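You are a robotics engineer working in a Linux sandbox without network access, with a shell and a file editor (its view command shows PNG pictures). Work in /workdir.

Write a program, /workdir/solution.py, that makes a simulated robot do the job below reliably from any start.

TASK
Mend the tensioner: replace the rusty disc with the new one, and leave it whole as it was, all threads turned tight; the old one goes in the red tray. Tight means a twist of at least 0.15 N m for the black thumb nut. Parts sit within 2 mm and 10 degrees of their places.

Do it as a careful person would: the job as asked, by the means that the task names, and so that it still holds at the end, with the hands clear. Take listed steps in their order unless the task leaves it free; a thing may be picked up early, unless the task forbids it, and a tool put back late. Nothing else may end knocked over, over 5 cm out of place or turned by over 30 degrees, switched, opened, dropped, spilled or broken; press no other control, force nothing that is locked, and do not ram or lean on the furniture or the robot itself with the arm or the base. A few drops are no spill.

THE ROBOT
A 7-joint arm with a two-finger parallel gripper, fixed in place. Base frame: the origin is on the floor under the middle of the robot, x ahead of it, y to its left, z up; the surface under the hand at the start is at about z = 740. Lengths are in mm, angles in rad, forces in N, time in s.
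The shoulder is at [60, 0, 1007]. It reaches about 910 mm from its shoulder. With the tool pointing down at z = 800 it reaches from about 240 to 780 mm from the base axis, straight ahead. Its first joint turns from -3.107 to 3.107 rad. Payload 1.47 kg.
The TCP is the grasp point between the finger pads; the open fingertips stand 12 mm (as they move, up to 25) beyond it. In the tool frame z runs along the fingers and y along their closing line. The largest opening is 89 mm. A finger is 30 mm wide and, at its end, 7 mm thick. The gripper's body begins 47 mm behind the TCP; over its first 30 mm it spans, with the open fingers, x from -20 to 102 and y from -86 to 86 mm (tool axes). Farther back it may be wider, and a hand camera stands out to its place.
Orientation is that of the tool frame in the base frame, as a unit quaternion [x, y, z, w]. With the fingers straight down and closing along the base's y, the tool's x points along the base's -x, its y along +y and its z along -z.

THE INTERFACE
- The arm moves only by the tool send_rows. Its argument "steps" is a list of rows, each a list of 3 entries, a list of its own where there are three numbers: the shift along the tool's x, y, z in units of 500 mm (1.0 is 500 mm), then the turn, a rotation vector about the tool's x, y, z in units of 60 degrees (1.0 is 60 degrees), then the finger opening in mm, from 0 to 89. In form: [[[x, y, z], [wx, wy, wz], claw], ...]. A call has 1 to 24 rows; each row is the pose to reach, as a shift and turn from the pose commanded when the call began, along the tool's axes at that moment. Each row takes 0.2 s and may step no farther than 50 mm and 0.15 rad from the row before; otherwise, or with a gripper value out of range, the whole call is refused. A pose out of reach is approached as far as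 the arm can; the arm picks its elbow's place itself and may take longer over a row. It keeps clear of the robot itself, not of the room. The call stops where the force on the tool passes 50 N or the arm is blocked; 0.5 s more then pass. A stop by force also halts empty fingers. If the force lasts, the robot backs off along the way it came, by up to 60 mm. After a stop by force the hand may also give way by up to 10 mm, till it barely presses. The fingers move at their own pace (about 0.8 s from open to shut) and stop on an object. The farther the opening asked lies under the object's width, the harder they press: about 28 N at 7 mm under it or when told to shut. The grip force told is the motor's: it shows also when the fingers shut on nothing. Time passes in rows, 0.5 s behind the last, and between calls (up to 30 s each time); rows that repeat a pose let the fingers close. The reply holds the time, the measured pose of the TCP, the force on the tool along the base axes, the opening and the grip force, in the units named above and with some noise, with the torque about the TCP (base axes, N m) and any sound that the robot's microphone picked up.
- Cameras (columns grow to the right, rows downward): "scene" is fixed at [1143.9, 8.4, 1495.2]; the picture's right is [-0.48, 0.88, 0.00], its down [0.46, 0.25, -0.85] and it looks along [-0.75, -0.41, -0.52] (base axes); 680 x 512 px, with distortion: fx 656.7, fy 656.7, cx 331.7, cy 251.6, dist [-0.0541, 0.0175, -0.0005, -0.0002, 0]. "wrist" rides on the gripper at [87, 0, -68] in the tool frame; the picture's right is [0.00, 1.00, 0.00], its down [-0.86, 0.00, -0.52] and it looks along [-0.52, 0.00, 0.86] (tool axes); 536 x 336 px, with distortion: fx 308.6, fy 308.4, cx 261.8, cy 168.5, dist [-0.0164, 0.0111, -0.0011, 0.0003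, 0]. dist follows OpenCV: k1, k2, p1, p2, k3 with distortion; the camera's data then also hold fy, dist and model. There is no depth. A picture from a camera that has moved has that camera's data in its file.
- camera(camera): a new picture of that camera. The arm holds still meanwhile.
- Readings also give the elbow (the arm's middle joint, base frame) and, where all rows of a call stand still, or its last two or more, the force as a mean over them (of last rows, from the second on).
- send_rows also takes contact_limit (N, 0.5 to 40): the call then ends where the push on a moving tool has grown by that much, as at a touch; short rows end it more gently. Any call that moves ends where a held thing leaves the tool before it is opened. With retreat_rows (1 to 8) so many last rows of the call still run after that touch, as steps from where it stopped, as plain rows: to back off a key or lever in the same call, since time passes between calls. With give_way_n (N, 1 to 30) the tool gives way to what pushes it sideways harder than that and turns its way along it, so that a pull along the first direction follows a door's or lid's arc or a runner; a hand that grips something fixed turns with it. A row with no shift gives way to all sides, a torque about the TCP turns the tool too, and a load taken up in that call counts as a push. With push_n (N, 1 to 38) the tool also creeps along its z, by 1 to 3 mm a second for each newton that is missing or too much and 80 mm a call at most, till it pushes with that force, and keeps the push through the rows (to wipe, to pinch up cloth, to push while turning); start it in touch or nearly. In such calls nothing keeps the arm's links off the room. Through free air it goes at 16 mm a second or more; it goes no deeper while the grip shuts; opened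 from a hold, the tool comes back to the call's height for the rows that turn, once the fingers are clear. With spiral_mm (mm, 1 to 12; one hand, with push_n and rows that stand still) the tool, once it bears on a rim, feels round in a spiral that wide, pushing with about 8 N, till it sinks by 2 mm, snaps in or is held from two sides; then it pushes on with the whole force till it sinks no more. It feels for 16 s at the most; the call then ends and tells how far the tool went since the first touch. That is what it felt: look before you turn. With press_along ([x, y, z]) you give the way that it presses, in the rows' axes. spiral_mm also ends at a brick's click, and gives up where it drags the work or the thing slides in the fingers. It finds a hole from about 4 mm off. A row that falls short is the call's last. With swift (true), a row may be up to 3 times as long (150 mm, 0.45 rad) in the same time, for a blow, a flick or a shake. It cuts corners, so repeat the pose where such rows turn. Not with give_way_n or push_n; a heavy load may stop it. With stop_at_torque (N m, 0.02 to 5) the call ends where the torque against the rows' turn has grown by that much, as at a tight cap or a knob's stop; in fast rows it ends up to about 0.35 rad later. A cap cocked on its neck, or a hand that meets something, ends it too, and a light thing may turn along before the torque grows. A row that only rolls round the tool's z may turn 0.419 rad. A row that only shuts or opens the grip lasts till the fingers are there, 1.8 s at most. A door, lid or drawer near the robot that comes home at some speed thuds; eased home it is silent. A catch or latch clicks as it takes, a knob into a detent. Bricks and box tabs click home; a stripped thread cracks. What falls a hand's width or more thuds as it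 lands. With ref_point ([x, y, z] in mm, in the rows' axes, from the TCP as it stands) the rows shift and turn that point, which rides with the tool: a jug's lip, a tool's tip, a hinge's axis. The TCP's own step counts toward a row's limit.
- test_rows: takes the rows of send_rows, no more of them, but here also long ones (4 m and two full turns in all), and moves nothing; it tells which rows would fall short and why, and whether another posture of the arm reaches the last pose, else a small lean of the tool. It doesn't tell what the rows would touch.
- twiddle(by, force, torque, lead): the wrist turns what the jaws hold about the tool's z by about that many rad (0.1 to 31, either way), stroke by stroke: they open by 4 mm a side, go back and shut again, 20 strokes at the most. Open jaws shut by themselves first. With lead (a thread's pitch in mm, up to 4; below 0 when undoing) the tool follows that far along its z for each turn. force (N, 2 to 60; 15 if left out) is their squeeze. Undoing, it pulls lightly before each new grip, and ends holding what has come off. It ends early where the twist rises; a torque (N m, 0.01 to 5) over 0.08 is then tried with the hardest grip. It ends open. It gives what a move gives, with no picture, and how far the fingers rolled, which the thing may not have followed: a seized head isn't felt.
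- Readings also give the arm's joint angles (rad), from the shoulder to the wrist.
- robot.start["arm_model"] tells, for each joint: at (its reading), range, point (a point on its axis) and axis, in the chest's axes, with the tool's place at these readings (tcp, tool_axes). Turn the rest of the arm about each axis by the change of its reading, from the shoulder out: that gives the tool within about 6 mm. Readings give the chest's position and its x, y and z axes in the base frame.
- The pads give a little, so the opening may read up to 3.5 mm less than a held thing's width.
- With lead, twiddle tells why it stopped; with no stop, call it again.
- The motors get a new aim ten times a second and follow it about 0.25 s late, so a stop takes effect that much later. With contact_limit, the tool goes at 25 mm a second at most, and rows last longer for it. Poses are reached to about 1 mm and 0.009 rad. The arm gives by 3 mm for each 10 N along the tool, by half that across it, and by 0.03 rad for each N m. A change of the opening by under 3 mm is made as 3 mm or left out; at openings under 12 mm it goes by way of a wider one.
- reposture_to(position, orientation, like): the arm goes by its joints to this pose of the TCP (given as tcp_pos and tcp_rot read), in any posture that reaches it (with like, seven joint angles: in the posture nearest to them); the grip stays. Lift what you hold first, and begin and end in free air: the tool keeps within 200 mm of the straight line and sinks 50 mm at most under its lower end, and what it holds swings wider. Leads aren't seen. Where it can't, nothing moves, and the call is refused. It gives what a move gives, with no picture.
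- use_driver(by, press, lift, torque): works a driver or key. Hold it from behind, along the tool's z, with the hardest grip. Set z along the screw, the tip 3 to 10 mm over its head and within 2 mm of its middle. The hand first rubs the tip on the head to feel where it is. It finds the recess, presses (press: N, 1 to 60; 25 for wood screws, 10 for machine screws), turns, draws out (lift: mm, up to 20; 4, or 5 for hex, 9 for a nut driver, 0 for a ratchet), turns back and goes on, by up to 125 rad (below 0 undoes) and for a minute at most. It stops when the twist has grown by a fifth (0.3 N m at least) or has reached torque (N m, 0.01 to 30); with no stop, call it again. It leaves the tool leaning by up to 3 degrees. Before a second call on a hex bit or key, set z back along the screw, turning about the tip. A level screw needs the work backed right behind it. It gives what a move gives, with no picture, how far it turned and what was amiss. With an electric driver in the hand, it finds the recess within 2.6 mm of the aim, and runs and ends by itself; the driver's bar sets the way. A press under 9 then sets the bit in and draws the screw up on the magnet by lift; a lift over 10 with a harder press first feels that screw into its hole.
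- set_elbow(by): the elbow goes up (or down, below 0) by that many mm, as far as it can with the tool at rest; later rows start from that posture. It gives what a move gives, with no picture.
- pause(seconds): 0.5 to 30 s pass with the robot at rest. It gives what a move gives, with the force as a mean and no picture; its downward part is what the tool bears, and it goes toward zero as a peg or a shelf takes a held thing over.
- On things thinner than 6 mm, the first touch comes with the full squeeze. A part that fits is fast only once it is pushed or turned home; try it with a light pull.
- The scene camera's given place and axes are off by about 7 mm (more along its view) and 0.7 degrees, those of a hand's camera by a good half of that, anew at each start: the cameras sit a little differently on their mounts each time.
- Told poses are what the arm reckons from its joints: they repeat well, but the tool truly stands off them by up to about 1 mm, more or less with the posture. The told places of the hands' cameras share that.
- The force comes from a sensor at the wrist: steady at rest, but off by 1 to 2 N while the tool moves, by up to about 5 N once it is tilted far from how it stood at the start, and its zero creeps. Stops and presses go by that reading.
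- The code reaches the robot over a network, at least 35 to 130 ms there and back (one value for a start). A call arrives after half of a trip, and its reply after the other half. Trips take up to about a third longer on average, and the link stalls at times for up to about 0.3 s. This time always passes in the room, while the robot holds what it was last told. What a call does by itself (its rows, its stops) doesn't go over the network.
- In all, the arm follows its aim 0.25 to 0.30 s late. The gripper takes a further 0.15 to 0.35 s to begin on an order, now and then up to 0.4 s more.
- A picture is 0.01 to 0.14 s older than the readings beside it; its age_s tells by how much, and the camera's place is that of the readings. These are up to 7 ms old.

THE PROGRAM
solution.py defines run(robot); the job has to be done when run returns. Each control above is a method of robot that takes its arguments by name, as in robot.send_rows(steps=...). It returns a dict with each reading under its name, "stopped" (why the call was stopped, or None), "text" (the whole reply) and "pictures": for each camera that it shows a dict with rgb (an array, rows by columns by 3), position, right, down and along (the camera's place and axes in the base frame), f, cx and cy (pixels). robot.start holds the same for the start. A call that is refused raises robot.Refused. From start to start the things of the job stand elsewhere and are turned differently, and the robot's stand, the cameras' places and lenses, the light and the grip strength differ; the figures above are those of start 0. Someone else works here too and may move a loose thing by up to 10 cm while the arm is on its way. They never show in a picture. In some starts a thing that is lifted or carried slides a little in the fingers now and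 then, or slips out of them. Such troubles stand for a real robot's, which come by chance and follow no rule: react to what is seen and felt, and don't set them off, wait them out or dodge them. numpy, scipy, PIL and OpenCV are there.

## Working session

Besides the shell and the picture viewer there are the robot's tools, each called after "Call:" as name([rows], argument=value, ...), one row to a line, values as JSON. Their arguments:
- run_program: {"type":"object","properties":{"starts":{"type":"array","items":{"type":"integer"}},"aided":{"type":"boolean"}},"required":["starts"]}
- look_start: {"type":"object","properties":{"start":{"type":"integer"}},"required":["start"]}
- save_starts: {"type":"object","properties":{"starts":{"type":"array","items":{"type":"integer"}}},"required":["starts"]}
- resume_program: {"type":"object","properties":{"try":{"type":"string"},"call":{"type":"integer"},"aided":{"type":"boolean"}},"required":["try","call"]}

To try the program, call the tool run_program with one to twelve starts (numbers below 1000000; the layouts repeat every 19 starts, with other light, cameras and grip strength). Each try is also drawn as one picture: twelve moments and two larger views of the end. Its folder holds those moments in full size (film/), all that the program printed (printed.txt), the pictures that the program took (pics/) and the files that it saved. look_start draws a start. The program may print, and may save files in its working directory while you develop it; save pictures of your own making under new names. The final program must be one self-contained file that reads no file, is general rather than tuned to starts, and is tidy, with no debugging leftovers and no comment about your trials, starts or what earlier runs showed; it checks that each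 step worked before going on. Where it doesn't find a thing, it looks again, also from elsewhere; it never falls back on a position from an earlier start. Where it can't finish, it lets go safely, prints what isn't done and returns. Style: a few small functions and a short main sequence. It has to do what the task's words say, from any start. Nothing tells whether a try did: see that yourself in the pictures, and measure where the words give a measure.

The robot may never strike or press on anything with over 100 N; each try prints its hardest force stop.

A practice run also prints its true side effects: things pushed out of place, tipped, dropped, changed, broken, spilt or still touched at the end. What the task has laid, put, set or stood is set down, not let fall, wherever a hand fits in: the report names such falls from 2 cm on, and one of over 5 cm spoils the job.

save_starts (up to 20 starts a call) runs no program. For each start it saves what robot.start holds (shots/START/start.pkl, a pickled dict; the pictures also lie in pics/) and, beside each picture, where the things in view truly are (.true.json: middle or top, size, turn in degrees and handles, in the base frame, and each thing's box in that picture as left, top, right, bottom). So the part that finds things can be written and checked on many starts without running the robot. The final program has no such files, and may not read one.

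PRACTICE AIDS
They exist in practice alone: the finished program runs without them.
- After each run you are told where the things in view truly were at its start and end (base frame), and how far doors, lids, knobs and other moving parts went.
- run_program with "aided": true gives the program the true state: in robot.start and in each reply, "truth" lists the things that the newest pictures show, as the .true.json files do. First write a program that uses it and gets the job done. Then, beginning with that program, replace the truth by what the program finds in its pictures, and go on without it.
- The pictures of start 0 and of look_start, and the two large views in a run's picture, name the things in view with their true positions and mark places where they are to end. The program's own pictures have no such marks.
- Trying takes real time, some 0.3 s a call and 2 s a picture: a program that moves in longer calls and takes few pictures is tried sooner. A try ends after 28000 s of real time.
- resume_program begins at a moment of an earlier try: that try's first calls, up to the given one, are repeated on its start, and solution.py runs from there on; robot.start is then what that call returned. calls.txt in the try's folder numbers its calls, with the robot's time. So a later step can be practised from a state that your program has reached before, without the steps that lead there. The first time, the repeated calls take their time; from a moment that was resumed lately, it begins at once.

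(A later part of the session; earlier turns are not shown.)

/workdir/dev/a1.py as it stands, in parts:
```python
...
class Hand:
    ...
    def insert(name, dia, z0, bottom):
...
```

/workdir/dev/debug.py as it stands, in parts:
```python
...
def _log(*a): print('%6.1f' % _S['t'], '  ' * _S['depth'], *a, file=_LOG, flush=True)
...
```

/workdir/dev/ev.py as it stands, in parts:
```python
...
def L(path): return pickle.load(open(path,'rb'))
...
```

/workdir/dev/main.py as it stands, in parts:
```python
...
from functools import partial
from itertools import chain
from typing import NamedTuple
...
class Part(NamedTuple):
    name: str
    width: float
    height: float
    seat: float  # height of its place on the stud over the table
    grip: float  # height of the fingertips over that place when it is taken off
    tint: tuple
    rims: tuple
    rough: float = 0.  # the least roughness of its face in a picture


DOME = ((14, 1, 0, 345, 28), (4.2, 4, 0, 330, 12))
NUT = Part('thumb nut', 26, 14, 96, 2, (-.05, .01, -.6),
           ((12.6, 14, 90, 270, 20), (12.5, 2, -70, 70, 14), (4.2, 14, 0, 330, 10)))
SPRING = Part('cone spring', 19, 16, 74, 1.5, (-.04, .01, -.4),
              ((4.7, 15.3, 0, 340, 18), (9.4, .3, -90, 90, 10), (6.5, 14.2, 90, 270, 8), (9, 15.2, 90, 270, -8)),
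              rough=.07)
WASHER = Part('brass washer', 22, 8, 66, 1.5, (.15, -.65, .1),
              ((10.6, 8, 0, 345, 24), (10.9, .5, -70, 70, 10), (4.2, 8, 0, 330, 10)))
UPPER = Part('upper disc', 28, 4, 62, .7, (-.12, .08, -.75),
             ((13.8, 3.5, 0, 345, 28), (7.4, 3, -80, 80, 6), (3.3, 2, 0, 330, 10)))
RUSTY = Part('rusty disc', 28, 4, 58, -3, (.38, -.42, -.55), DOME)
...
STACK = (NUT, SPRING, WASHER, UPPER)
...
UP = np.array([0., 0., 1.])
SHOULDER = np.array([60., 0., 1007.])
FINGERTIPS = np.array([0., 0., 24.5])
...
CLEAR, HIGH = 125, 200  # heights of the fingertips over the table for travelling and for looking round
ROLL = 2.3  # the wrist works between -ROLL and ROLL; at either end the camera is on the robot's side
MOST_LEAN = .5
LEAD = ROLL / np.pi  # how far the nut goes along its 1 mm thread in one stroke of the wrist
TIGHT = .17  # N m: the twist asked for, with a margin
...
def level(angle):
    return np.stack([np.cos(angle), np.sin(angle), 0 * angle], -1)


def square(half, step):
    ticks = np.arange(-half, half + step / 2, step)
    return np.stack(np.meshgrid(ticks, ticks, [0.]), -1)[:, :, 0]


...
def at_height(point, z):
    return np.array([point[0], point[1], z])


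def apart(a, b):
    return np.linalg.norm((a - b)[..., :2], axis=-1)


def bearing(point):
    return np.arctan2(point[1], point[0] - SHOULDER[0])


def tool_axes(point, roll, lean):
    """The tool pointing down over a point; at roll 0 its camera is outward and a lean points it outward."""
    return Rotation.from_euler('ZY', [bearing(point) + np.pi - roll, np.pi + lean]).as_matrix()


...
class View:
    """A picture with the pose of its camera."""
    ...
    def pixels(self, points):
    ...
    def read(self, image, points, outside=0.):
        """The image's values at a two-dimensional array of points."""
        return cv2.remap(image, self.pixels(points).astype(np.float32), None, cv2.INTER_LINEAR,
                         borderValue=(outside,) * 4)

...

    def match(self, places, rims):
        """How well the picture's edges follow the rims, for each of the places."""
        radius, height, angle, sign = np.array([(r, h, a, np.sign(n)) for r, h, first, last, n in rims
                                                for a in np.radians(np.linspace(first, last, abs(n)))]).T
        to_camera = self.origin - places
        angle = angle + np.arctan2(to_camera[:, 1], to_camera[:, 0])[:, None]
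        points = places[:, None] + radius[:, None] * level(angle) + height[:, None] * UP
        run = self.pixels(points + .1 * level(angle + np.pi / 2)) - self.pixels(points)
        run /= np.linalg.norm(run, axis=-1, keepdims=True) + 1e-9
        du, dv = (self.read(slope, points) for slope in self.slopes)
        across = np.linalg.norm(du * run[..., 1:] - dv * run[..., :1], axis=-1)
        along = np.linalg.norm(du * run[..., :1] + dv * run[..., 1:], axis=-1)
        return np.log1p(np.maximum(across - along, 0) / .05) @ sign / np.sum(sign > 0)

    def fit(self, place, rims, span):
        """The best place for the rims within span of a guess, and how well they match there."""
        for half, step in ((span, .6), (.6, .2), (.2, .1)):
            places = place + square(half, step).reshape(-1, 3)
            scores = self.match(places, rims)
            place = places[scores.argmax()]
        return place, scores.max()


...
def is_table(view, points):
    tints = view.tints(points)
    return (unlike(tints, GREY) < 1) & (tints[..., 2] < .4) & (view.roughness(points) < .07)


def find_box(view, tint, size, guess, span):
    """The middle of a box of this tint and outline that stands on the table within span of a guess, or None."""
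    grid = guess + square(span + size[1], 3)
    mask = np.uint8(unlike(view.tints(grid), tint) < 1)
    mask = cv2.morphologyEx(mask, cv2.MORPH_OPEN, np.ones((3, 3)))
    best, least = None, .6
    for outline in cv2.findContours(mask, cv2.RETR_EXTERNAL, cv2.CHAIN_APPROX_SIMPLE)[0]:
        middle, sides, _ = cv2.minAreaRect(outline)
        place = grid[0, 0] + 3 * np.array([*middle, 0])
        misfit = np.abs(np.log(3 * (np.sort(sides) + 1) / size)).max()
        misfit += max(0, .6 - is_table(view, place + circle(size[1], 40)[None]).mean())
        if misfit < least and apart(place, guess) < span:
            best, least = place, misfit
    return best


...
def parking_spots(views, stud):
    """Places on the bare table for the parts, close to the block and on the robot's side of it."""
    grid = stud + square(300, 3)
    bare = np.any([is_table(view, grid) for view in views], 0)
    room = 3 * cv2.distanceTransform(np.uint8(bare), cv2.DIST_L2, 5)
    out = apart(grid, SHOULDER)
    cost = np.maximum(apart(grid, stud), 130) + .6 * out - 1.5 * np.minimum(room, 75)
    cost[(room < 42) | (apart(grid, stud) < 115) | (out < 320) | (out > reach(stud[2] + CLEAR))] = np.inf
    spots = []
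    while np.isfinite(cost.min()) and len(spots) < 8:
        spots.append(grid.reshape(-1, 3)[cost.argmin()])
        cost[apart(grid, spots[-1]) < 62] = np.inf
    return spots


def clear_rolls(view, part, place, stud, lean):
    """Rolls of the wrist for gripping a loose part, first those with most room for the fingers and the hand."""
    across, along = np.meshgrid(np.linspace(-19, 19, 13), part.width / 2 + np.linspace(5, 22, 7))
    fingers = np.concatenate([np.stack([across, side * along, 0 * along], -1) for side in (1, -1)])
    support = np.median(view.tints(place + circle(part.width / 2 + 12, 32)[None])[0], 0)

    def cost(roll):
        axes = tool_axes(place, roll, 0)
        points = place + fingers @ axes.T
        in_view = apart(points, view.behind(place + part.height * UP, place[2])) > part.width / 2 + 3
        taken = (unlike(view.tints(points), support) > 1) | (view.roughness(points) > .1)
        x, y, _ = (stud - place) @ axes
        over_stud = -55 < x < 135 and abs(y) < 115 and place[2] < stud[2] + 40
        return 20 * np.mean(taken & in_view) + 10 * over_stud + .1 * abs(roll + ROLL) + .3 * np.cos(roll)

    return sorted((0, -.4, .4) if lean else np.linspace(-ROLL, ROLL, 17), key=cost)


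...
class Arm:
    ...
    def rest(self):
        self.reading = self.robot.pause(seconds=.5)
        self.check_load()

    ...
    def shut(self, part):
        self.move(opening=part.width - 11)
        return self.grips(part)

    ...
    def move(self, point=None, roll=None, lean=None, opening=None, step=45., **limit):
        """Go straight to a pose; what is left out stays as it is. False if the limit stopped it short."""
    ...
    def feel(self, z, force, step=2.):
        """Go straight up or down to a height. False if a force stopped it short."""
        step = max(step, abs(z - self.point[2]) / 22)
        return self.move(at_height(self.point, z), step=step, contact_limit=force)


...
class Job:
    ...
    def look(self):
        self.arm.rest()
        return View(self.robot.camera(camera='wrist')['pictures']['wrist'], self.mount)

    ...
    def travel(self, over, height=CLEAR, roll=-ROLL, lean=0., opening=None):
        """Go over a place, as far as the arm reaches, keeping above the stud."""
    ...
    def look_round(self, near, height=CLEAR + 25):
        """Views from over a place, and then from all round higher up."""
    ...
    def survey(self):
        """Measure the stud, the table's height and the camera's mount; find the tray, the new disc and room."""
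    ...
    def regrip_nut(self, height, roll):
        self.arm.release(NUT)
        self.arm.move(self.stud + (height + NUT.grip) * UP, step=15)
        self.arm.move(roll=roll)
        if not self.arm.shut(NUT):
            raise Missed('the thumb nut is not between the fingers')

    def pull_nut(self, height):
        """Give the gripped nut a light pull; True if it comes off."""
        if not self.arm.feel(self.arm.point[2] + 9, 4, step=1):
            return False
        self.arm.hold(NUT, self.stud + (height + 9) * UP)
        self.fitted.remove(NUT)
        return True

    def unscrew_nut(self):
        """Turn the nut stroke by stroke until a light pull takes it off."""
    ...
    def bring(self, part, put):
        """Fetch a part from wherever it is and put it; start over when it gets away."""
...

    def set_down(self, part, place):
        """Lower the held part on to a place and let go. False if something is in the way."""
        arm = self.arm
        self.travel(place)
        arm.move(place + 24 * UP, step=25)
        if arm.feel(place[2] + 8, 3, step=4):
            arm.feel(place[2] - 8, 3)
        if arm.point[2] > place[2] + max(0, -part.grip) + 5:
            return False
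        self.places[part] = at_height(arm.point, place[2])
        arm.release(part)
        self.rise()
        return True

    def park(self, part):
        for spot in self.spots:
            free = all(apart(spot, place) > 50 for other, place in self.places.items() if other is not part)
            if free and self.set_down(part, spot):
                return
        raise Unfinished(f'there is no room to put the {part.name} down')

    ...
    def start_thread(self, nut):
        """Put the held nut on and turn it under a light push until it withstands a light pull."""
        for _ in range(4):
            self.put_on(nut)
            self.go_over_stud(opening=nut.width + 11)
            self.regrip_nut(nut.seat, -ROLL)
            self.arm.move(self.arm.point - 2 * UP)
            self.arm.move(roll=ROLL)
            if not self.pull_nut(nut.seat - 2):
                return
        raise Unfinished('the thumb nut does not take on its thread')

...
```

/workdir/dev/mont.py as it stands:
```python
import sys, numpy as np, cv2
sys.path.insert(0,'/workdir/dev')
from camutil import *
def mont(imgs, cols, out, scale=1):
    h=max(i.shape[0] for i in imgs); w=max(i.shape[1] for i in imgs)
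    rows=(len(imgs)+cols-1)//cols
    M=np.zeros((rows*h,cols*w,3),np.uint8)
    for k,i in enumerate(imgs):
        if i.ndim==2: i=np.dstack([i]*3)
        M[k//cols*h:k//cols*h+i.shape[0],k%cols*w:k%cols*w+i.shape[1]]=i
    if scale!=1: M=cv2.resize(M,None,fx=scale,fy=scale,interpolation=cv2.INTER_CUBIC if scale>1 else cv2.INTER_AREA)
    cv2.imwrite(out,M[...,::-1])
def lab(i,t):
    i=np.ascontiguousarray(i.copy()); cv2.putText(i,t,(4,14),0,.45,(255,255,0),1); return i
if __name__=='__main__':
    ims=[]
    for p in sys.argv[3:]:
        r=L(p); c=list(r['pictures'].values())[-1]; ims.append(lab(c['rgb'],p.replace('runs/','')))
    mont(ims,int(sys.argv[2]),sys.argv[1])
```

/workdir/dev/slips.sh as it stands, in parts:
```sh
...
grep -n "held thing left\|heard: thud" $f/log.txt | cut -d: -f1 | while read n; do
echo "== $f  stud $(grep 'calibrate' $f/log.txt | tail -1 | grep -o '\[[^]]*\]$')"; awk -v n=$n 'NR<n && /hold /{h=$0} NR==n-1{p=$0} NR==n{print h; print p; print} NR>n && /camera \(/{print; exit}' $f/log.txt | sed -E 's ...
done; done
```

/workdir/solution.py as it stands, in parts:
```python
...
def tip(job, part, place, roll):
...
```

```bash
cd /workdir/dev; cp main.py main_v18.py; python - <<'EOF'
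s=open('main.py').read()
def rep(a,b,n=1):
    global s
    assert s.count(a)==n,(a,s.count(a)); s=s.replace(a,b)
# general axis in match / fit
rep('''    def match(self, places, rims):
        """How well the picture's edges follow the rims, for each of the places."""''','''    def match(self, places, rims, axis=UP):
        """How well the picture's edges follow the rims, for each of the places. Lying rims rest on the widest."""''')
rep('''        to_camera = self.origin - places
        angle = angle + np.arctan2(to_camera[:, 1], to_camera[:, 0])[:, None]
        points = places[:, None] + radius[:, None] * level(angle) + height[:, None] * UP
        run = self.pixels(points + .1 * level(angle + np.pi / 2)) - self.pixels(points)
''','''        side = np.cross(axis, self.origin - places)
        side /= np.linalg.norm(side, axis=-1, keepdims=True)
        frames = np.stack([np.cross(side, axis), side, 0 * side], 1)
        centres = places[:, None] + np.outer(height, axis) + radius.max() * (1 - axis[2]) * UP
        points = centres + radius[:, None] * level(angle) @ frames
        run = self.pixels(points + .1 * level(angle + np.pi / 2) @ frames) - self.pixels(points)
''')
rep('''    def fit(self, place, rims, span):''','''    def fit(self, place, rims, span, axis=UP):''')
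rep('''            scores = self.match(places, rims)
''','''            scores = self.match(places, rims, axis)
''')
rep('''    rough: float = 0.  # the least roughness of its face in a picture
''','''    rough: float = 0.  # the least roughness of its face in a picture
    axis: tuple = (0, 0, 1)
    tips: int = 0  # how often it has to be tipped over before it can be put on
''')
rep('''from itertools import chain''','''from itertools import chain, islice, product''')
rep('''def find_box(view''','''def is_bare(views, points):
    return np.any([is_table(view, points) for view in views], 0)


def find_box(view''')
rep('''    bare = np.any([is_table(view, grid) for view in views], 0)
    room = 3 * cv2.distanceTransform(np.uint8(bare), cv2.DIST_L2, 5)''','''    room = 3 * cv2.distanceTransform(np.uint8(is_bare(views, grid)), cv2.DIST_L2, 5)''')
rep('''def clear_rolls(''','''def tipping_spot(views, stud):
    """The place and the roll of the wrist that leave most bare table under a hand that leans far both ways."""
    strip = square(66, 3) * [3, 1, 0] + [40, 0, 0]
    weights = 1 / (30 + np.linalg.norm(strip, axis=-1)) ** 2

    def cost(choice):
        points = choice[0] + strip @ tool_axes(*choice, 0).T
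        return np.average(~is_bare(views, points), weights=weights) + np.exp(-apart(points, stud).min() / 20)

    places = [at_height(SHOULDER, stud[2]) + out * level(bearing(stud) + aside)
              for out in (330, 365, 400, 435) for aside in np.arange(-1, 1.05, .1)]
    return min(product(places, (-np.pi / 2, np.pi / 2)), key=cost)


def clear_rolls(''')
rep('''    def set_down(self, part, place):
        """Lower the held part on to a place and let go. False if something is in the way."""
        arm = self.arm
        self.travel(place)''','''    def set_down(self, part, place, roll=-ROLL):
        """Lower the held part on to a place and let go. False if something is in the way."""
        arm = self.arm
        self.travel(place, roll=roll)''')
rep('''    def park(self, part):''','''    def tip(self, part, place, turn):
        """Turn a part over: grip it with the hand nearly flat, raise the hand and let go on the other side."""
        arm = self.arm
        arm.offset = FINGERTIPS - [15, 0, 0]
        corner = place + 3 * level(bearing(place) - arm.roll)
        arm.move(corner + 50 * UP, opening=part.width + 30, step=25)
        for lean, opening in ((FLAT, part.width - 11), (FLAT - turn, part.width + 30)):
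            arm.move(lean=lean)
            arm.feel(place[2] + 24, 3, step=4)
            arm.feel(place[2] - 3, 3, step=1.5)
            arm.move(arm.point + .7 * UP)
            arm.move(opening=opening)
            arm.move(corner + 50 * UP, step=15)
        arm.move(lean=0.)
        arm.offset = FINGERTIPS

    def park(self, part):''')
rep('''MOST_LEAN = .5
''','''MOST_LEAN, FLAT = .5, 1.19  # leans of the hand for reaching far and for tipping a part over
''')
rep('''            self.arm.move(roll=ROLL)
            if not self.pull_nut(nut.seat - 2):''','''            self.arm.move(roll=ROLL)
            self.regrip_nut(nut.seat - LEAD, ROLL)
            if not self.pull_nut(nut.seat - LEAD):''')
open('main.py','w').write(s)
EOF
cat > x_tip.py <<'EOF'

def true_place(job, near):
    job.arm.rest(); r = job.robot.camera(camera='wrist')
    ts = [t for t in r['truth'] if 'centre' in t and 'size' in t and t['size'][0] < 40]
    t = min(ts, key=lambda t: apart(np.array(t['centre']), near)); _log('TRUE', t['name'], t['centre'], t['tilt'], 'moved', np.array(t['centre']) - near)
    return at_height(t['centre'], job.table_z), t['tilt']
def shots(job, spot, roll0):
    g = np.sign(roll0)
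    for roll, h, d in ((roll0, 45, 0), (g * .6, 200, 70), (-g * .5, 150, 0), (g * 2.3, 45, 0), (roll0, 150, 0)):
        job.travel(spot + [d, 0, 0], max(h, CLEAR), roll, opening=89 if h > 100 else 39)
        if h < CLEAR: job.arm.move(spot + h * UP, step=25)
        if (roll, h) != (roll0, 150): job.look()
    return true_place(job, spot)
def _run(robot):
    job = Job(robot); arm = job.arm
    job.survey(); job.unscrew_nut()
    for part in STACK: job.bring(part, job.park)
    spot, roll = tipping_spot(list(islice(job.look_round(job.stud), 6)), job.stud)
    _log('TIPSPOT', spot, roll, apart(spot, SHOULDER), [p for p in job.places.values()])
    for part in (UPPER, WASHER, SPRING, NUT, RUSTY):
        home = job.places.get(part)
        job.bring(part, lambda p: job.set_down(p, spot, roll))
        place = job.places[part]
        for k in range(2 if part.height < 6 else 4 if part is not WASHER else 2):
            job.travel(place, roll=roll)
            job.tip(part, place, 1.83 if part.height < 6 else np.pi / 2)
            place, tilt = shots(job, place, roll)
        if home is None: break
        job.travel(place, CLEAR, roll, 0, part.width + 20); arm.move(place + 30 * UP, step=25); arm.feel(place[2] - 3, 3); arm.move(arm.point + .7 * UP)
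        arm.shut(part); arm.move(arm.point + 40 * UP); job.set_down(part, home)
EOF
cat main.py debug.py x_tip.py > ../solution.py; python - <<'EOF'
import sys; sys.path.insert(0,'/workdir/dev')
from ev import *
import main_v18 as old, time
r=L('/workdir/runs/020_start56/v003.pkl'); v=View(r['pictures']['wrist'],r['mount']); o=old.View(r['pictures']['wrist'],r['mount'])
pl=np.array([356,123,740.])+square(30,.6).reshape(-1,3)
t=time.time(); a=v.match(pl,NUT.rims); t1=time.time(); b=o.match(pl,NUT.rims); print(abs(a-b).max(),a.max(),t1-t,time.time()-t1)
EOF
```

```text
9.692247004977617e-14 1.6644374698336242 0.16283750534057617 0.13094329833984375
```

Call:
run_program(starts=[3,9], aided=true)

```text
start 3: the program crashed; ended at 514 s after 323 calls; force stops 0; side effects: none; picture: runs/021_start3/film.png
truly, at the start (base frame, mm): green service block middle [655.0, 317.0, 791.0], turned -103.0 degrees; disc middle [677.0, 439.0, 760.0], turned 94.0 degrees; disc middle [655.0, 317.0, 804.0], turned -103.0 degrees; brass pressure washer middle [655.0, 317.0, 810.0], turned -103.0 degrees; cone spring middle [655.0, 317.0, 822.0], turned -103.0 degrees; black thumb nut middle [655.0, 317.0, 837.0], turned -103.0 degrees; rusty disc middle [655.0, 317.0, 800.0], turned -103.0 degrees; red tray top [648.0, 98.0, 744.0], turned -95.0 degrees; red tray middle [648.0, 98.0, 751.0], turned -95.0 degrees
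truly, at the end (base frame, mm): 
Traceback (most recent call last):
  File "solution.py", line 873, in run
    try: _run(_Proxy(robot))
         ~~~~^^^^^^^^^^^^^^^
  File "solution.py", line 902, in _run
    place, tilt = shots(job, place, roll)
                  ~~~~~^^^^^^^^^^^^^^^^^^
  File "solution.py", line 888, in shots
    return true_place(job, spot)
  File "solution.py", line 880, in true_place
    t = min(ts, key=lambda t: apart(np.array(t['centre']), near)); _log('TRUE', t['name'], t['centre'], t['tilt'], 'moved', np.array(t['centre']) - near)
ValueError: min() iterable argument is empty

start 9: the program crashed; ended at 524 s after 359 calls; force stops 0; side effects: none; picture: runs/021_start9/film.png
truly, at the start (base frame, mm): green service block middle [514.0, 371.0, 791.0], turned -89.0 degrees; disc middle [614.0, 476.0, 760.0], turned 95.0 degrees; disc middle [514.0, 371.0, 804.0], turned -89.0 degrees; brass pressure washer middle [514.0, 371.0, 810.0], turned -89.0 degrees; cone spring middle [514.0, 371.0, 822.0], turned -89.0 degrees; black thumb nut middle [514.0, 371.0, 837.0], turned -89.0 degrees; rusty disc middle [514.0, 371.0, 800.0], turned -89.0 degrees; red tray top [614.0, 124.0, 744.0], turned -66.0 degrees; red tray middle [614.0, 124.0, 751.0], turned -66.0 degrees
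truly, at the end (base frame, mm): 
Traceback (most recent call last):
  File "solution.py", line 873, in run
    try: _run(_Proxy(robot))
         ~~~~^^^^^^^^^^^^^^^
  File "solution.py", line 902, in _run
    place, tilt = shots(job, place, roll)
                  ~~~~~^^^^^^^^^^^^^^^^^^
  File "solution.py", line 888, in shots
    return true_place(job, spot)
  File "solution.py", line 880, in true_place
    t = min(ts, key=lambda t: apart(np.array(t['centre']), near)); _log('TRUE', t['name'], t['centre'], t['tilt'], 'moved', np.array(t['centre']) - near)
ValueError: min() iterable argument is empty
```

```bash
cd /workdir; for s in 3 9; do echo == $s; grep -E "TIPSPOT|TRUE|> tip|camera \(" runs/021_start$s/log.txt | awk '/TIPSPOT/{f=1} f' | sed -E 's/ +/ /g; s/array//g' | cut -c1-170; done; grep -n -A16 "> tip" runs/021_start3/log.txt | head -18 | sed -E 's/ +/ /g; s/T \[[^]]*\]//' | cut -c1-130
```

```text
== 3
 242.6 TIPSPOT [487.1 82.6 740.5] 1.5707963267948966 435.0 [([675.3, 440. , 758.5]), ([540.1, 254.4, 740.5]), ([522.1, 314.4, 740.5]), ([534.1, 191.4, 740.5]), ([477.1, 2
 282.3 > tip upper disc [487.1 82.6 740.5] 1.83
 316.4 #199 camera ('disc', [491.0, 64.0, 742.0], 0)
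 337.9 TRUE disc [491.0, 64.0, 742.0] 0 moved [ 3.9 -18.6 1.5]
 338.9 > tip upper disc [491. 64. 740.5] 1.83
 372.2 #235 camera ('disc', [493.0, 47.0, 742.0], 180)
 387.6 #247 camera ('disc', [499.0, -9.0, 742.0], 180)
 392.6 TRUE disc [499.0, -9.0, 742.0] 180 moved [ 8. -73. 1.5]
 458.9 > tip brass washer [487.1 82.6 740.5] 1.57
 t = min(ts, key=lambda t: apart(np.(t['centre']), near)); _log('TRUE', t['name'], t['centre'], t['tilt'], 'moved', np.(t['centre']) - near)
== 9
 222.4 TIPSPOT [453.5 71.9 739.8] 1.5707963267948966 399.99999999999994 [([613.1, 475.4, 757.8]), ([407.5, 297.4, 739.8]), ([449.5, 249.4, 739.8]), ([398.5, 360.4, 739.8]
 259.7 > tip upper disc [453.5 71.9 739.8] 1.83
 290.7 #199 camera ('disc', [457.0, 54.0, 742.0], 0)
 309.4 TRUE disc [457.0, 54.0, 742.0] 0 moved [ 3.5 -17.9 2.2]
 310.3 > tip upper disc [457. 54. 739.8] 1.83
 341.5 #235 camera ('disc', [459.0, 37.0, 742.0], 180)
 360.2 TRUE disc [459.0, 37.0, 742.0] 180 moved [ 2. -17. 2.2]
 387.4 #268 camera ('disc', [512.0, 241.0, 742.0], 180)
 422.2 > tip brass washer [453.5 71.9 739.8] 1.57
 453.7 #307 camera ('brass', [449.0, 65.0, 751.0], 90)
 472.6 TRUE brass pressure washer [449.0, 65.0, 751.0] 90 moved [-4.5 -6.9 11.2]
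 473.4 > tip brass washer [449. 65. 739.8] 1.57
 t = min(ts, key=lambda t: apart(np.(t['centre']), near)); _log('TRUE', t['name'], t['centre'], t['tilt'], 'moved', np.(t['centre']) - near)
283: 282.3 > tip upper disc [487.1 82.6 740.5] 1.83
284- 283.9 #181 send_ 4 p [490.1 64.7 814.8] F [-0.5 0. 0.1]  w 57.5 j [-0.1 1.5] 
285- 287.3 #182 send_ 10 p [484.5 96.7 812.7] F [ 2.1 -0.3 0.1]  w 57.5 j [-0.1 2.6] 
286- 289.4 #183 send_ 7 contact=3 p [484.5 95.7 786.8] F [ 1.8 -0.1 0. ]  w 57.5 j [-0.1 2.7] 
287- 293.7 #184 send_ 18 contact=3 p [484.7 96.2 762.2] F [ 2.2 -0.2 0.7]  w 57.5 j [-0.1 2.7] stopped in row 18: the force on the
288- 294.6 #185 send_ 1 p [484.6 96. 763.2] F [ 2.1 -0.1 0. ]  w 57.5 j [-0.1 2.7] 
289- 296.2 #186 send_ 1 p [484.4 95.9 763.3] F [ 1.7 -0.3 0.4]  w 27.5 j [-0.1 2.7] 
290- 297.7 #187 send_ 4 p [484.2 95.8 813.6] F [ 2.1 -0.2 0. ]  w 27.5 j [-0.1 2.6] 
291- 301.4 #188 send_ 15 p [492.6 53.5 801.6] F [-1.5 1.3 -0.2]  w 27.5 j [-0. 0.7] 
292- 303.4 #189 send_ 7 contact=3 p [492.3 53.1 775. ] F [-1.7 1.5 -0.1]  w 27.5 j [-0. 0.7] 
293- 305.3 #190 send_ 18 contact=3 p [492.1 52.8 769.2] F [-1.6 1.3 0.5]  w 27.5 j [-0. 0.7] stopped in row 6: the force on the to
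294- 306.2 #191 send_ 1 p [491.8 53. 770.3] F [-1.6 1.4 0. ]  w 27.5 j [-0. 0.7] 
295- 307.6 #192 send_ 1 p [491.9 53. 770.3] F [-1.6 1.6 -0. ]  w 57.5 j [-0. 0.7] 
296- 308.9 #193 send_ 3 p [492.1 53.1 801. ] F [-1.6 1.4 0.1]  w 57.5 j [-0. 0.7] 
297- 310.7 #194 send_ 5 p [490. 64.2 814.8] F [-0.4 0.2 0.1]  w 57.5 j [-0.1 1.5] 
298- 312.4 #195 send_ 5 p [489.9 64.1 890.3] F [-0.2 -0.1 -0.1]  w 57.5 j [-0.1 1.6] 
299- 313.8 #196 send_ 1 p [486.5 81.7 890.1] F [-0.3 0.1 0.1]  w 38.9 j [-0.1 1.6] 
--
```

```bash
cd /workdir; grep -A40 "> tip brass" runs/021_start3/log.txt | head -24 | sed -E 's/ +/ /g; s/T \[[^]]*\]//' | cut -c1-130; echo; grep -A60 "473.4 > tip brass" runs/021_start9/log.txt | head -20 | sed -E 's/ +/ /g; s/T \[[^]]*\]//' | cut -c1-130; cd dev; python - <<'EOF'
from ev import *
ims=[]
for s in (3,9):
    fs=sorted(glob.glob(f'/workdir/runs/021_start{s}/film/*'))
    print(fs[-3:])
    for f in fs[-2:]: ims.append(cv2.resize(cv2.imread(f)[...,::-1],(680,512)))
mont(ims,2,'/tmp/m.png')
EOF
```

```text
 458.9 > tip brass washer [487.1 82.6 740.5] 1.57
 460.4 #289 send_ 4 p [490.1 64.7 814.6] F [-0.5 0. -0.1]  w 52.5 j [-0.2 1.5] 
 463.0 #290 send_ 10 p [485.7 97. 814. ] F [ 2.2 -0.3 0.3]  w 52.5 j [-0.2 2.6] 
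 465.1 #291 send_ 7 contact=3 p [484.6 96.6 787.6] F [ 2. -0.5 0.2]  w 52.5 j [-0.2 2.6] 
 469.5 #292 send_ 18 contact=3 p [484.8 96.5 762.7] F [ 1.9 -0.4 1.1]  w 52.5 j [-0.2 2.7] stopped in row 18: the force on the too
 470.4 #293 send_ 1 p [485. 96.5 763.7] F [ 2.4 -0.4 0.1]  w 52.5 j [-0.2 2.7] 
 472.7 #294 send_ 1 p [484.9 96.5 763.4] F [ 2.6 -0.1 1.1]  w 22.1 j [-0.2 2.7] 
 474.3 #295 send_ 4 p [483.6 96.1 813.2] F [ 2.3 -0.4 -0.1]  w 22.1 j [-0.2 2.6] 
 477.5 #296 send_ 13 p [491.6 57.7 806.5] F [-1.2 0.8 0. ]  w 22.1 j [-0.1 0.9] 
 479.6 #297 send_ 7 contact=3 p [491.7 56.7 780.8] F [-1. 0.7 0.1]  w 22.1 j [-0.1 0.9] 
 482.2 #298 send_ 18 contact=3 p [491.6 56.6 769.4] F [-1.2 0.5 0.7]  w 22.1 j [-0.1 0.9] stopped in row 10: the force on the tool
 483.2 #299 send_ 1 p [491.2 56.8 770.2] F [-1.2 0.8 0.3]  w 22.1 j [-0.1 0.9] 
 484.7 #300 send_ 1 p [491.2 56.7 770. ] F [-1.1 0.6 0. ]  w 52.1 j [-0.1 0.9] 
 485.9 #301 send_ 3 p [491.5 56.4 807.4] F [-1. 0.6 0. ]  w 52.1 j [-0.1 0.9] 
 487.2 #302 send_ 3 p [490.2 64.2 814.5] F [-0.5 -0.2 0. ]  w 52.1 j [-0.2 1.5] 
 488.9 #303 send_ 5 p [490.6 64.8 889.9] F [-0.3 -0.1 0.1]  w 52.1 j [-0.2 1.6] 
 490.3 #304 send_ 1 p [486.7 82.2 889.9] F [-0.2 -0.1 0.1]  w 39.3 j [-0.2 1.6] 
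 491.7 #305 send_ 4 p [486.7 82.5 809. ] F [-0.5 -0.2 -0.1]  w 39.3 j [-0.1 1.5] 
 492.9 #306 pause 0 p [486.6 82.6 809.4] F [-0.3 -0.2 0.2]  w 39.3 j [-0.1 1.5] 
 492.9 #307 camera
 494.9 #308 send_ 6 p [486.9 82.4 890.2] F [-0.2 -0.3 0.1]  w 39.3 j [-0.1 1.6] 
 497.1 #309 send_ 8 p [557. 82.5 963.8] F [-0.3 -0.2 0.2]  w 88.8 j [-0.1 0.6] 
 498.3 #310 pause 0 p [556.8 82.6 964.9] F [-0.3 -0.2 0.2]  w 88.8 j [-0.1 0.6] 
 498.3 #311 camera

['/workdir/runs/021_start3/film/09_338s.png', '/workdir/runs/021_start3/film/10_422s.png', '/workdir/runs/021_start3/film/11_514s.png']
['/workdir/runs/021_start9/film/09_338s.png', '/workdir/runs/021_start9/film/10_440s.png', '/workdir/runs/021_start9/film/11_524s.png']
```

View /tmp/m.png

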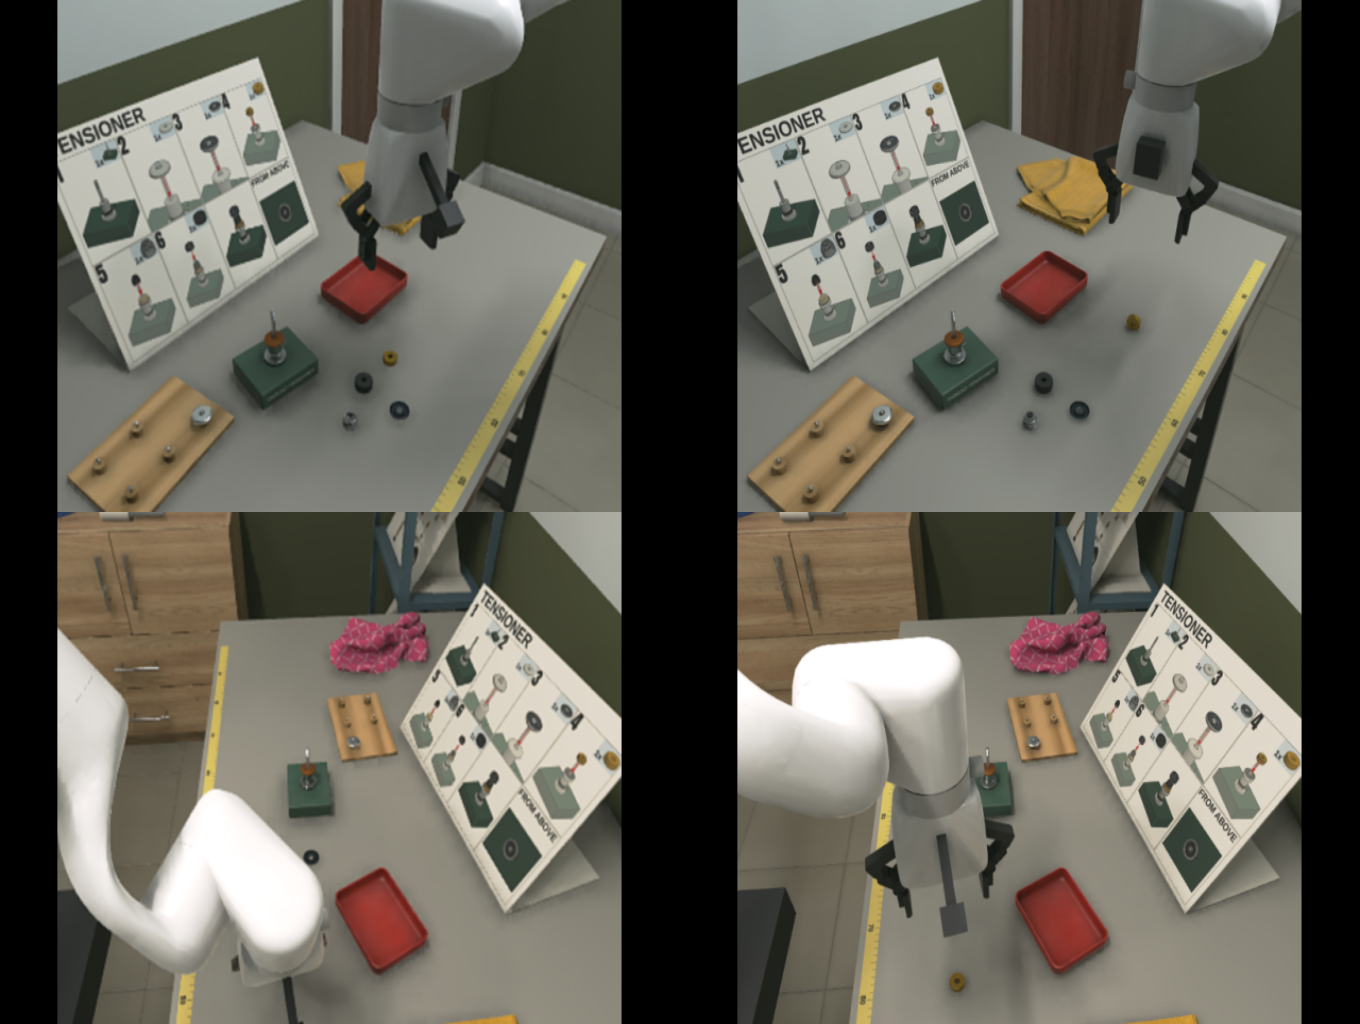

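```bash
cd /workdir/dev; python - <<'EOF'
from ev import *
ims=[]
for s in (3,9):
    for f in sorted(glob.glob(f'/workdir/runs/021_start{s}/v*.pkl'))[-5:]:
        r=L(f); print(f[-10:],[(t['name'][:12],t.get('centre'),t.get('tilt')) for t in r['truth'] if 'bras' in t['name']], len(r['truth']))
        ims.append(lab(r['pictures']['wrist']['rgb'],f[-17:]))
mont([ims[i] for i in (0,2,4,5,7,9)],3,'/tmp/m.png')
EOF
```

```text
3/v307.pkl [] 0
3/v311.pkl [] 0
3/v314.pkl [] 0
3/v319.pkl [] 0
3/v323.pkl [] 0
9/v343.pkl [] 0
9/v347.pkl [] 0
9/v350.pkl [] 0
9/v355.pkl [] 0
9/v359.pkl [] 0
```

View /tmp/m.png

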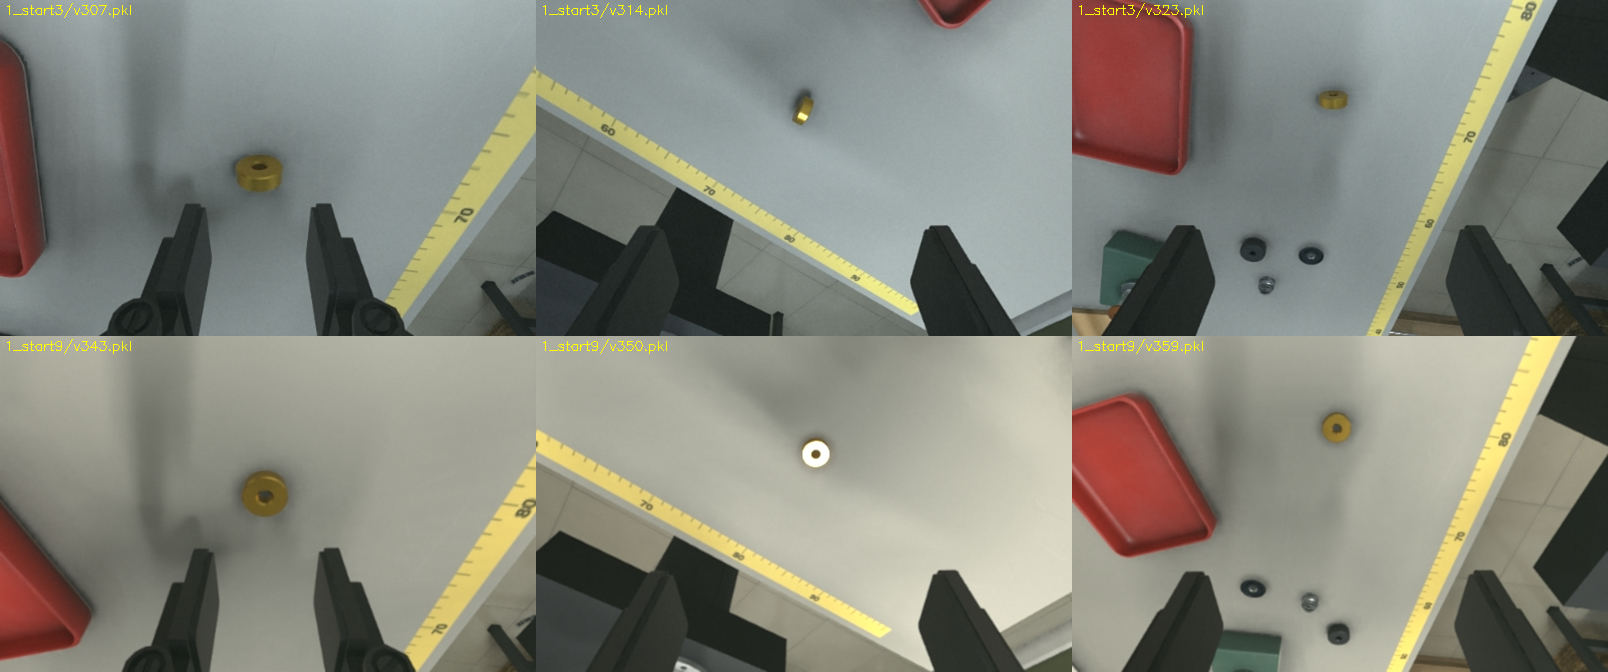

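```bash
cd /workdir/dev; python - <<'EOF'
s=open('main.py').read()
a=s.index('    def tip(self'); b=s.index('    def park(self')
s=s[:a]+'''    def tip(self, part, place, turn):
        """Grip a part with the hand nearly flat, swing the hand up and over and let go. Gives its new place."""
        arm, ahead = self.arm, level(bearing(place) - self.arm.roll)
        arm.offset = FINGERTIPS - [15, 0, 0]
        corner = place + 3 * ahead
        arm.move(corner + 50 * UP, opening=part.width + 30, step=25)
        for lean, opening in ((FLAT, part.width - 11), (FLAT - turn, part.width + 30)):
            arm.move(lean=lean)
            arm.feel(place[2] + 24, 3, step=4)
            arm.feel(place[2] - 4, 3, step=1.5)
            arm.move(arm.point + .7 * UP)
            arm.move(opening=opening)
            arm.move(corner + 50 * UP, step=15)
        arm.move(lean=0.)
        arm.offset = FINGERTIPS
        return corner + part.height / 2 * ahead

'''+s[b:]
open('main.py','w').write(s)
s=open('x_tip.py').read()
s=s.replace('''    t = min(ts,''','''    if not ts: _log('TRUE none'); return near, None
    t = min(ts,''').replace('(UPPER, WASHER, SPRING, NUT, RUSTY)','(SPRING, NUT, WASHER, RUSTY)').replace('            job.tip(part, place,','            place = job.tip(part, place,').replace("range(2 if part.height < 6 else 4 if part is not WASHER else 2)","range(1 if part.height < 6 else 4 if part is not WASHER else 2)")
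s=s.replace("            place, tilt = shots(job, place, roll)","            true, tilt = shots(job, place, roll)\n            if k % 2: place = true")
open('x_tip.py','w').write(s)
EOF
cat main.py debug.py x_tip.py > ../solution.py
```

```text
(no output)
```

Call:
run_program(starts=[0,7,11,16], aided=true)

```text
start 0: the program ran to its end; ended at 982 s after 666 calls; force stops 0; side effects: none; picture: runs/022_start0/film.png
truly, at the start (base frame, mm): green service block middle [277.0, -511.0, 791.0], turned 143.0 degrees; disc middle [422.0, -419.0, 760.0], turned 8.0 degrees; disc middle [277.0, -511.0, 804.0], turned 143.0 degrees; brass pressure washer middle [277.0, -511.0, 810.0], turned 143.0 degrees; cone spring middle [277.0, -511.0, 822.0], turned 143.0 degrees; black thumb nut middle [277.0, -511.0, 837.0], turned 143.0 degrees; rusty disc middle [277.0, -511.0, 800.0], turned 143.0 degrees; red tray top [94.0, -430.0, 744.0], turned 146.0 degrees; peg board middle [486.0, -440.0, 752.0], turned -172.0 degrees
truly, at the end (base frame, mm): green service block middle [277.0, -511.0, 791.0], turned 143.0 degrees; disc middle [422.0, -419.0, 760.0], turned 8.0 degrees; disc middle [246.0, -319.0, 742.0], turned 152.0 degrees; brass pressure washer middle [187.0, -343.0, 744.0], turned 160.0 degrees; cone spring middle [300.0, -384.0, 749.0], turned 151.0 degrees; black thumb nut middle [238.0, -383.0, 747.0], turned 39.0 degrees; rusty disc middle [261.0, -265.0, 742.0], turned 127.0 degrees; red tray top [94.0, -430.0, 744.0], turned 146.0 degrees; red tray middle [94.0, -430.0, 751.0], turned 146.0 degrees; peg board middle [486.0, -440.0, 752.0], turned -172.0 degrees

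start 7: the program ran to its end; ended at 1016 s after 675 calls; force stops 0; side effects: none; picture: runs/022_start7/film.png
truly, at the start (base frame, mm): green service block middle [623.0, 146.0, 791.0], turned -104.0 degrees; disc middle [531.0, 345.0, 760.0], turned 69.0 degrees; disc middle [623.0, 146.0, 804.0], turned -104.0 degrees; brass pressure washer middle [623.0, 146.0, 810.0], turned -104.0 degrees; cone spring middle [623.0, 146.0, 822.0], turned -104.0 degrees; black thumb nut middle [623.0, 146.0, 837.0], turned -104.0 degrees; rusty disc middle [623.0, 146.0, 800.0], turned -104.0 degrees; red tray top [551.0, -34.0, 744.0], turned -69.0 degrees; red tray middle [551.0, -34.0, 751.0], turned -69.0 degrees
truly, at the end (base frame, mm): green service block middle [622.0, 146.0, 791.0], turned -104.0 degrees; disc middle [439.0, 141.0, 742.0], turned -98.0 degrees; brass pressure washer middle [445.0, 78.0, 744.0], turned 168.0 degrees; cone spring middle [496.0, 177.0, 748.0], turned -163.0 degrees; black thumb nut middle [496.0, 114.0, 747.0], turned 150.0 degrees; rusty disc middle [385.0, 69.0, 742.0], turned 171.0 degrees; red tray top [551.0, -34.0, 744.0], turned -69.0 degrees; red tray middle [551.0, -34.0, 751.0], turned -69.0 degrees; peg board middle [581.0, 391.0, 752.0], turned -111.0 degrees; tensioner leaflet middle [827.0, 69.0, 873.0], turned -87.0 degrees

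start 11: the program crashed; ended at 411 s after 314 calls; force stops 0; side effects: none; picture: runs/022_start11/film.png
truly, at the start (base frame, mm): green service block middle [475.0, 316.0, 791.0], turned -123.0 degrees; disc middle [485.0, 441.0, 760.0], turned 87.0 degrees; disc middle [475.0, 316.0, 804.0], turned -123.0 degrees; brass pressure washer middle [475.0, 316.0, 810.0], turned -123.0 degrees; cone spring middle [475.0, 316.0, 822.0], turned -123.0 degrees; black thumb nut middle [475.0, 316.0, 837.0], turned -123.0 degrees; rusty disc middle [475.0, 316.0, 800.0], turned -123.0 degrees; red tray top [503.0, 62.0, 744.0], turned -99.0 degrees; red tray middle [503.0, 62.0, 751.0], turned -99.0 degrees; tensioner leaflet middle [770.0, 292.0, 873.0], turned -86.0 degrees; peg board middle [519.0, 499.0, 752.0], turned -93.0 degrees
truly, at the end (base frame, mm): green service block middle [475.0, 316.0, 791.0], turned -123.0 degrees; disc middle [485.0, 441.0, 760.0], turned 87.0 degrees; disc middle [311.0, 241.0, 742.0], turned -117.0 degrees; brass pressure washer middle [425.0, 197.0, 744.0], turned -130.0 degrees; cone spring middle [363.0, 287.0, 750.0], turned -71.0 degrees; black thumb nut middle [373.0, 235.0, 747.0], turned -13.0 degrees; rusty disc middle [476.0, 316.0, 800.0], turned -123.0 degrees; peg board middle [519.0, 499.0, 752.0], turned -93.0 degrees; red tray middle [503.0, 62.0, 751.0], turned -99.0 degrees; tensioner leaflet middle [770.0, 292.0, 873.0], turned -86.0 degrees
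Traceback (most recent call last):
  File "solution.py", line 874, in run
    try: _run(_Proxy(robot))
         ~~~~^^^^^^^^^^^^^^^
  File "solution.py", line 899, in _run
    job.bring(part, lambda p: job.set_down(p, spot, roll))
    ~~~~~~~~~^^^^^^^^^^^^^^^^^^^^^^^^^^^^^^^^^^^^^^^^^^^^^
  File "solution.py", line 828, in w
    try: r = fn(*a, **k)
             ~~^^^^^^^^^
  File "solution.py", line 650, in bring
    raise Unfinished(f'the {part.name} keeps getting away')
<run_path>.Unfinished: the cone spring keeps getting away

start 16: the program ran to its end; ended at 1059 s after 677 calls; force stops 0; side effects: none; picture: runs/022_start16/film.png
truly, at the start (base frame, mm): green service block middle [195.0, -468.0, 791.0], turned 135.0 degrees; disc middle [388.0, -473.0, 760.0], turned 0.0 degrees; disc middle [195.0, -468.0, 804.0], turned 135.0 degrees; brass pressure washer middle [195.0, -468.0, 810.0], turned 135.0 degrees; cone spring middle [195.0, -468.0, 822.0], turned 135.0 degrees; black thumb nut middle [195.0, -468.0, 837.0], turned 135.0 degrees; rusty disc middle [195.0, -468.0, 800.0], turned 135.0 degrees; red tray top [28.0, -479.0, 744.0], turned -161.0 degrees; red tray middle [28.0, -479.0, 751.0], turned -161.0 degrees; yellow t-shirt middle [-244.0, -572.0, 748.0], its own corners (two of the hem, then the upper outer ends) [[-123.0, -638.0, 742.0], [-125.0, -631.0, 756.0], [-225.0, -709.0, 749.0], [-235.0, -718.0, 750.0]], the middle of its top edge [-147.0, -476.0, 763.0], 32% lying open; tensioner leaflet middle [190.0, -713.0, 873.0], turned -173.0 degrees
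truly, at the end (base frame, mm): green service block middle [194.0, -468.0, 791.0], turned 135.0 degrees; disc middle [388.0, -473.0, 760.0], turned 0.0 degrees; disc middle [212.0, -281.0, 742.0], turned 148.0 degrees; brass pressure washer middle [103.0, -346.0, 744.0], turned 150.0 degrees; cone spring middle [231.0, -343.0, 750.0], turned -112.0 degrees; black thumb nut middle [166.0, -340.0, 747.0], turned 0.0 degrees; rusty disc middle [-15.0, -322.0, 742.0], turned -114.0 degrees; red tray top [28.0, -479.0, 744.0], turned -161.0 degrees; red tray middle [28.0, -479.0, 751.0], turned -161.0 degrees; yellow t-shirt middle [-244.0, -572.0, 748.0], its own corners (two of the hem, then the upper outer ends) [[-123.0, -638.0, 742.0], [-125.0, -631.0, 756.0], [-225.0, -709.0, 749.0], [-235.0, -718.0, 750.0]], the middle of its top edge [-147.0, -476.0, 763.0], 32% lying open; tensioner leaflet middle [190.0, -713.0, 873.0], turned -173.0 degrees
```

```bash
cd /workdir; for s in 0 7 16; do echo == $s; grep -E "TIPSPOT|TRUE|> tip |held thing" runs/022_start$s/log.txt | sed -E 's/ +/ /g; s/array//g; s/\[\(.*//' | awk '/> tip /{p=$4" "$5; next} {print p, $0}' | sed -E 's/TRUE [a-z ]*//' | cut -c1-110; done; echo == 11; grep -n -E "camera \(|held thing|! |> pick_up|> recover" runs/022_start11/log.txt | sed -E 's/ +/ /g' | tail -32 | cut -c1-150
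```

```text
== 0
  230.4 TIPSPOT [ 245.9 -272.7 740.3] -1.5707963267948966 330.0 
cone spring  312.5 [262.0, -267.0, 749.0] 122 moved [ 7. -0.5 8.7]
cone spring  364.2 [266.0, -254.0, 750.0] 90 moved [2.1 6. 9.7]
cone spring  415.6 [271.0, -250.0, 748.0] 0 moved [-3.5 -2.9 7.7]
cone spring  468.2 [281.0, -235.0, 749.0] 122 moved [-1.8 4.9 8.7]
thumb nut  572.0 [261.0, -276.0, 753.0] 90 moved [ 6.8 -9. 12.7]
thumb nut  623.1 [263.0, -260.0, 747.0] 180 moved [0.8 1.1 6.7]
thumb nut  674.7 [266.0, -256.0, 753.0] 90 moved [-4.9 -2.2 12.7]
thumb nut  726.8 [279.0, -247.0, 747.0] 0 moved [0.4 0.5 6.7]
brass washer  832.2 [252.0, -269.0, 751.0] 90 moved [ 0.3 -0.3 10.7]
brass washer  884.3 [264.0, -261.0, 744.0] 180 moved [6.6 3.7 3.7]
rusty disc  981.9 [261.0, -265.0, 742.0] 180 moved [11. 4.8 1.7]
== 7
  248.1 TIPSPOT [386. 51.3 739.6] -1.5707963267948966 330.0 
cone spring  331.6 [383.0, 60.0, 750.0] 90 moved [-1.3 -2.2 10.4]
cone spring  384.2 [381.0, 72.0, 748.0] 180 moved [-1.2 -1. 8.4]
cone spring  437.4 [379.0, 83.0, 750.0] 90 moved [ 0.4 0.3 10.4]
cone spring  492.1 [374.0, 95.0, 748.0] 0 moved [-1.8 1.6 8.4]
thumb nut  597.5 [385.0, 62.0, 753.0] 90 moved [ 0.6 0.8 13.4]
thumb nut  650.6 [383.0, 77.0, 747.0] 180 moved [0.4 6. 7.4]
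thumb nut  703.1 [377.0, 86.0, 753.0] 90 moved [-3.7 -0.7 13.4]
thumb nut  756.4 [377.0, 103.0, 747.0] 0 moved [-1.1 6.6 7.4]
brass washer  861.0 [396.0, 60.0, 751.0] 90 moved [11.1 1.8 11.4]
brass washer  913.9 [383.0, 73.0, 744.0] 180 moved [-0.7 7.9 4.4]
rusty disc 1016.3 [385.0, 69.0, 742.0] 180 moved [-0.2 12.7 2.4]
== 16
  236.8 TIPSPOT [ -12.8 -321.9 740. ] 1.5707963267948966 330.0 
cone spring  328.8 [-16.0, -316.0, 750.0] 90 moved [ 7.5 3.4 10. ]
cone spring  383.0 [-37.0, -302.0, 750.0] 90 moved [-2.8 14.7 10. ]
cone spring  437.2 [-49.0, -298.0, 750.0] 90 moved [-1.5 0.6 10. ]
cone spring  492.1 [-60.0, -295.0, 750.0] 90 moved [-2.2 -0.1 10. ]
thumb nut  611.8 [-19.0, -329.0, 753.0] 90 moved [ 3.6 -9.3 13. ]
thumb nut  666.9 [-38.0, -317.0, 747.0] 180 moved [-5.8 0.2 7. ]
thumb nut  722.0 [-49.0, -317.0, 753.0] 90 moved [-1.4 -3. 13. ]
thumb nut  777.1 [-62.0, -310.0, 747.0] 0 moved [-5. 0.8 7. ]
brass washer  893.9 [-19.0, -321.0, 751.0] 90 moved [ 0.6 -0.7 11. ]
brass washer  949.0 [-34.0, -317.0, 744.0] 180 moved [-7.6 1.6 4. ]
rusty disc 1059.0 [-15.0, -322.0, 742.0] 0 moved [ 2.7 -1.2 2. ]
== 11
227: 196.8 > pick_up brass washer 2
275: 231.1 #161 camera ('brass', [425.0, 197.0, 744.0], 0)
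297: 253.6 #175 camera ('disc', [311.0, 241.0, 742.0], 180)
318: 270.6 > pick_up cone spring 0
341: 287.1 #206 send_ 13 contact=12 p [347.8 292.1 800.4] F [ 0.3 0.1 -0.5] T [-0.02, 0.07, 0.0] w 7.6 j [ 0.5 -2.2] stopped in row 10: the held thing
342: 287.1 ! grip Missed the cone spring has slipped
343: 287.1 ! pick_up Missed the cone spring has slipped
344: 287.1 > recover cone spring
347: 290.2 > pick_up cone spring 1
351: 292.5 #211 camera ('cone ', [358.0, 292.0, 750.0], 90)
416: 319.8 ! pick_up Missed 
417: 319.8 > recover cone spring
420: 322.4 > pick_up cone spring 2
443: 332.8 ! pick_up Missed 
444: 332.8 > recover cone spring
447: 335.5 > pick_up cone spring 3
470: 345.2 ! pick_up Missed 
471: 345.2 > recover cone spring
474: 347.9 > pick_up cone spring 4
497: 358.4 ! pick_up Missed 
498: 358.4 > recover cone spring
501: 361.1 > pick_up cone spring 5
524: 371.7 ! pick_up Missed 
525: 371.7 > recover cone spring
528: 374.3 > pick_up cone spring 6
552: 387.3 ! pick_up Missed 
553: 387.3 > recover cone spring
556: 389.9 > pick_up cone spring 7
579: 407.0 ! grip Missed 
580: 407.0 ! pick_up Missed 
581: 407.0 > recover cone spring
584: 410.6 ! bring Unfinished the cone spring keeps getting away
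```

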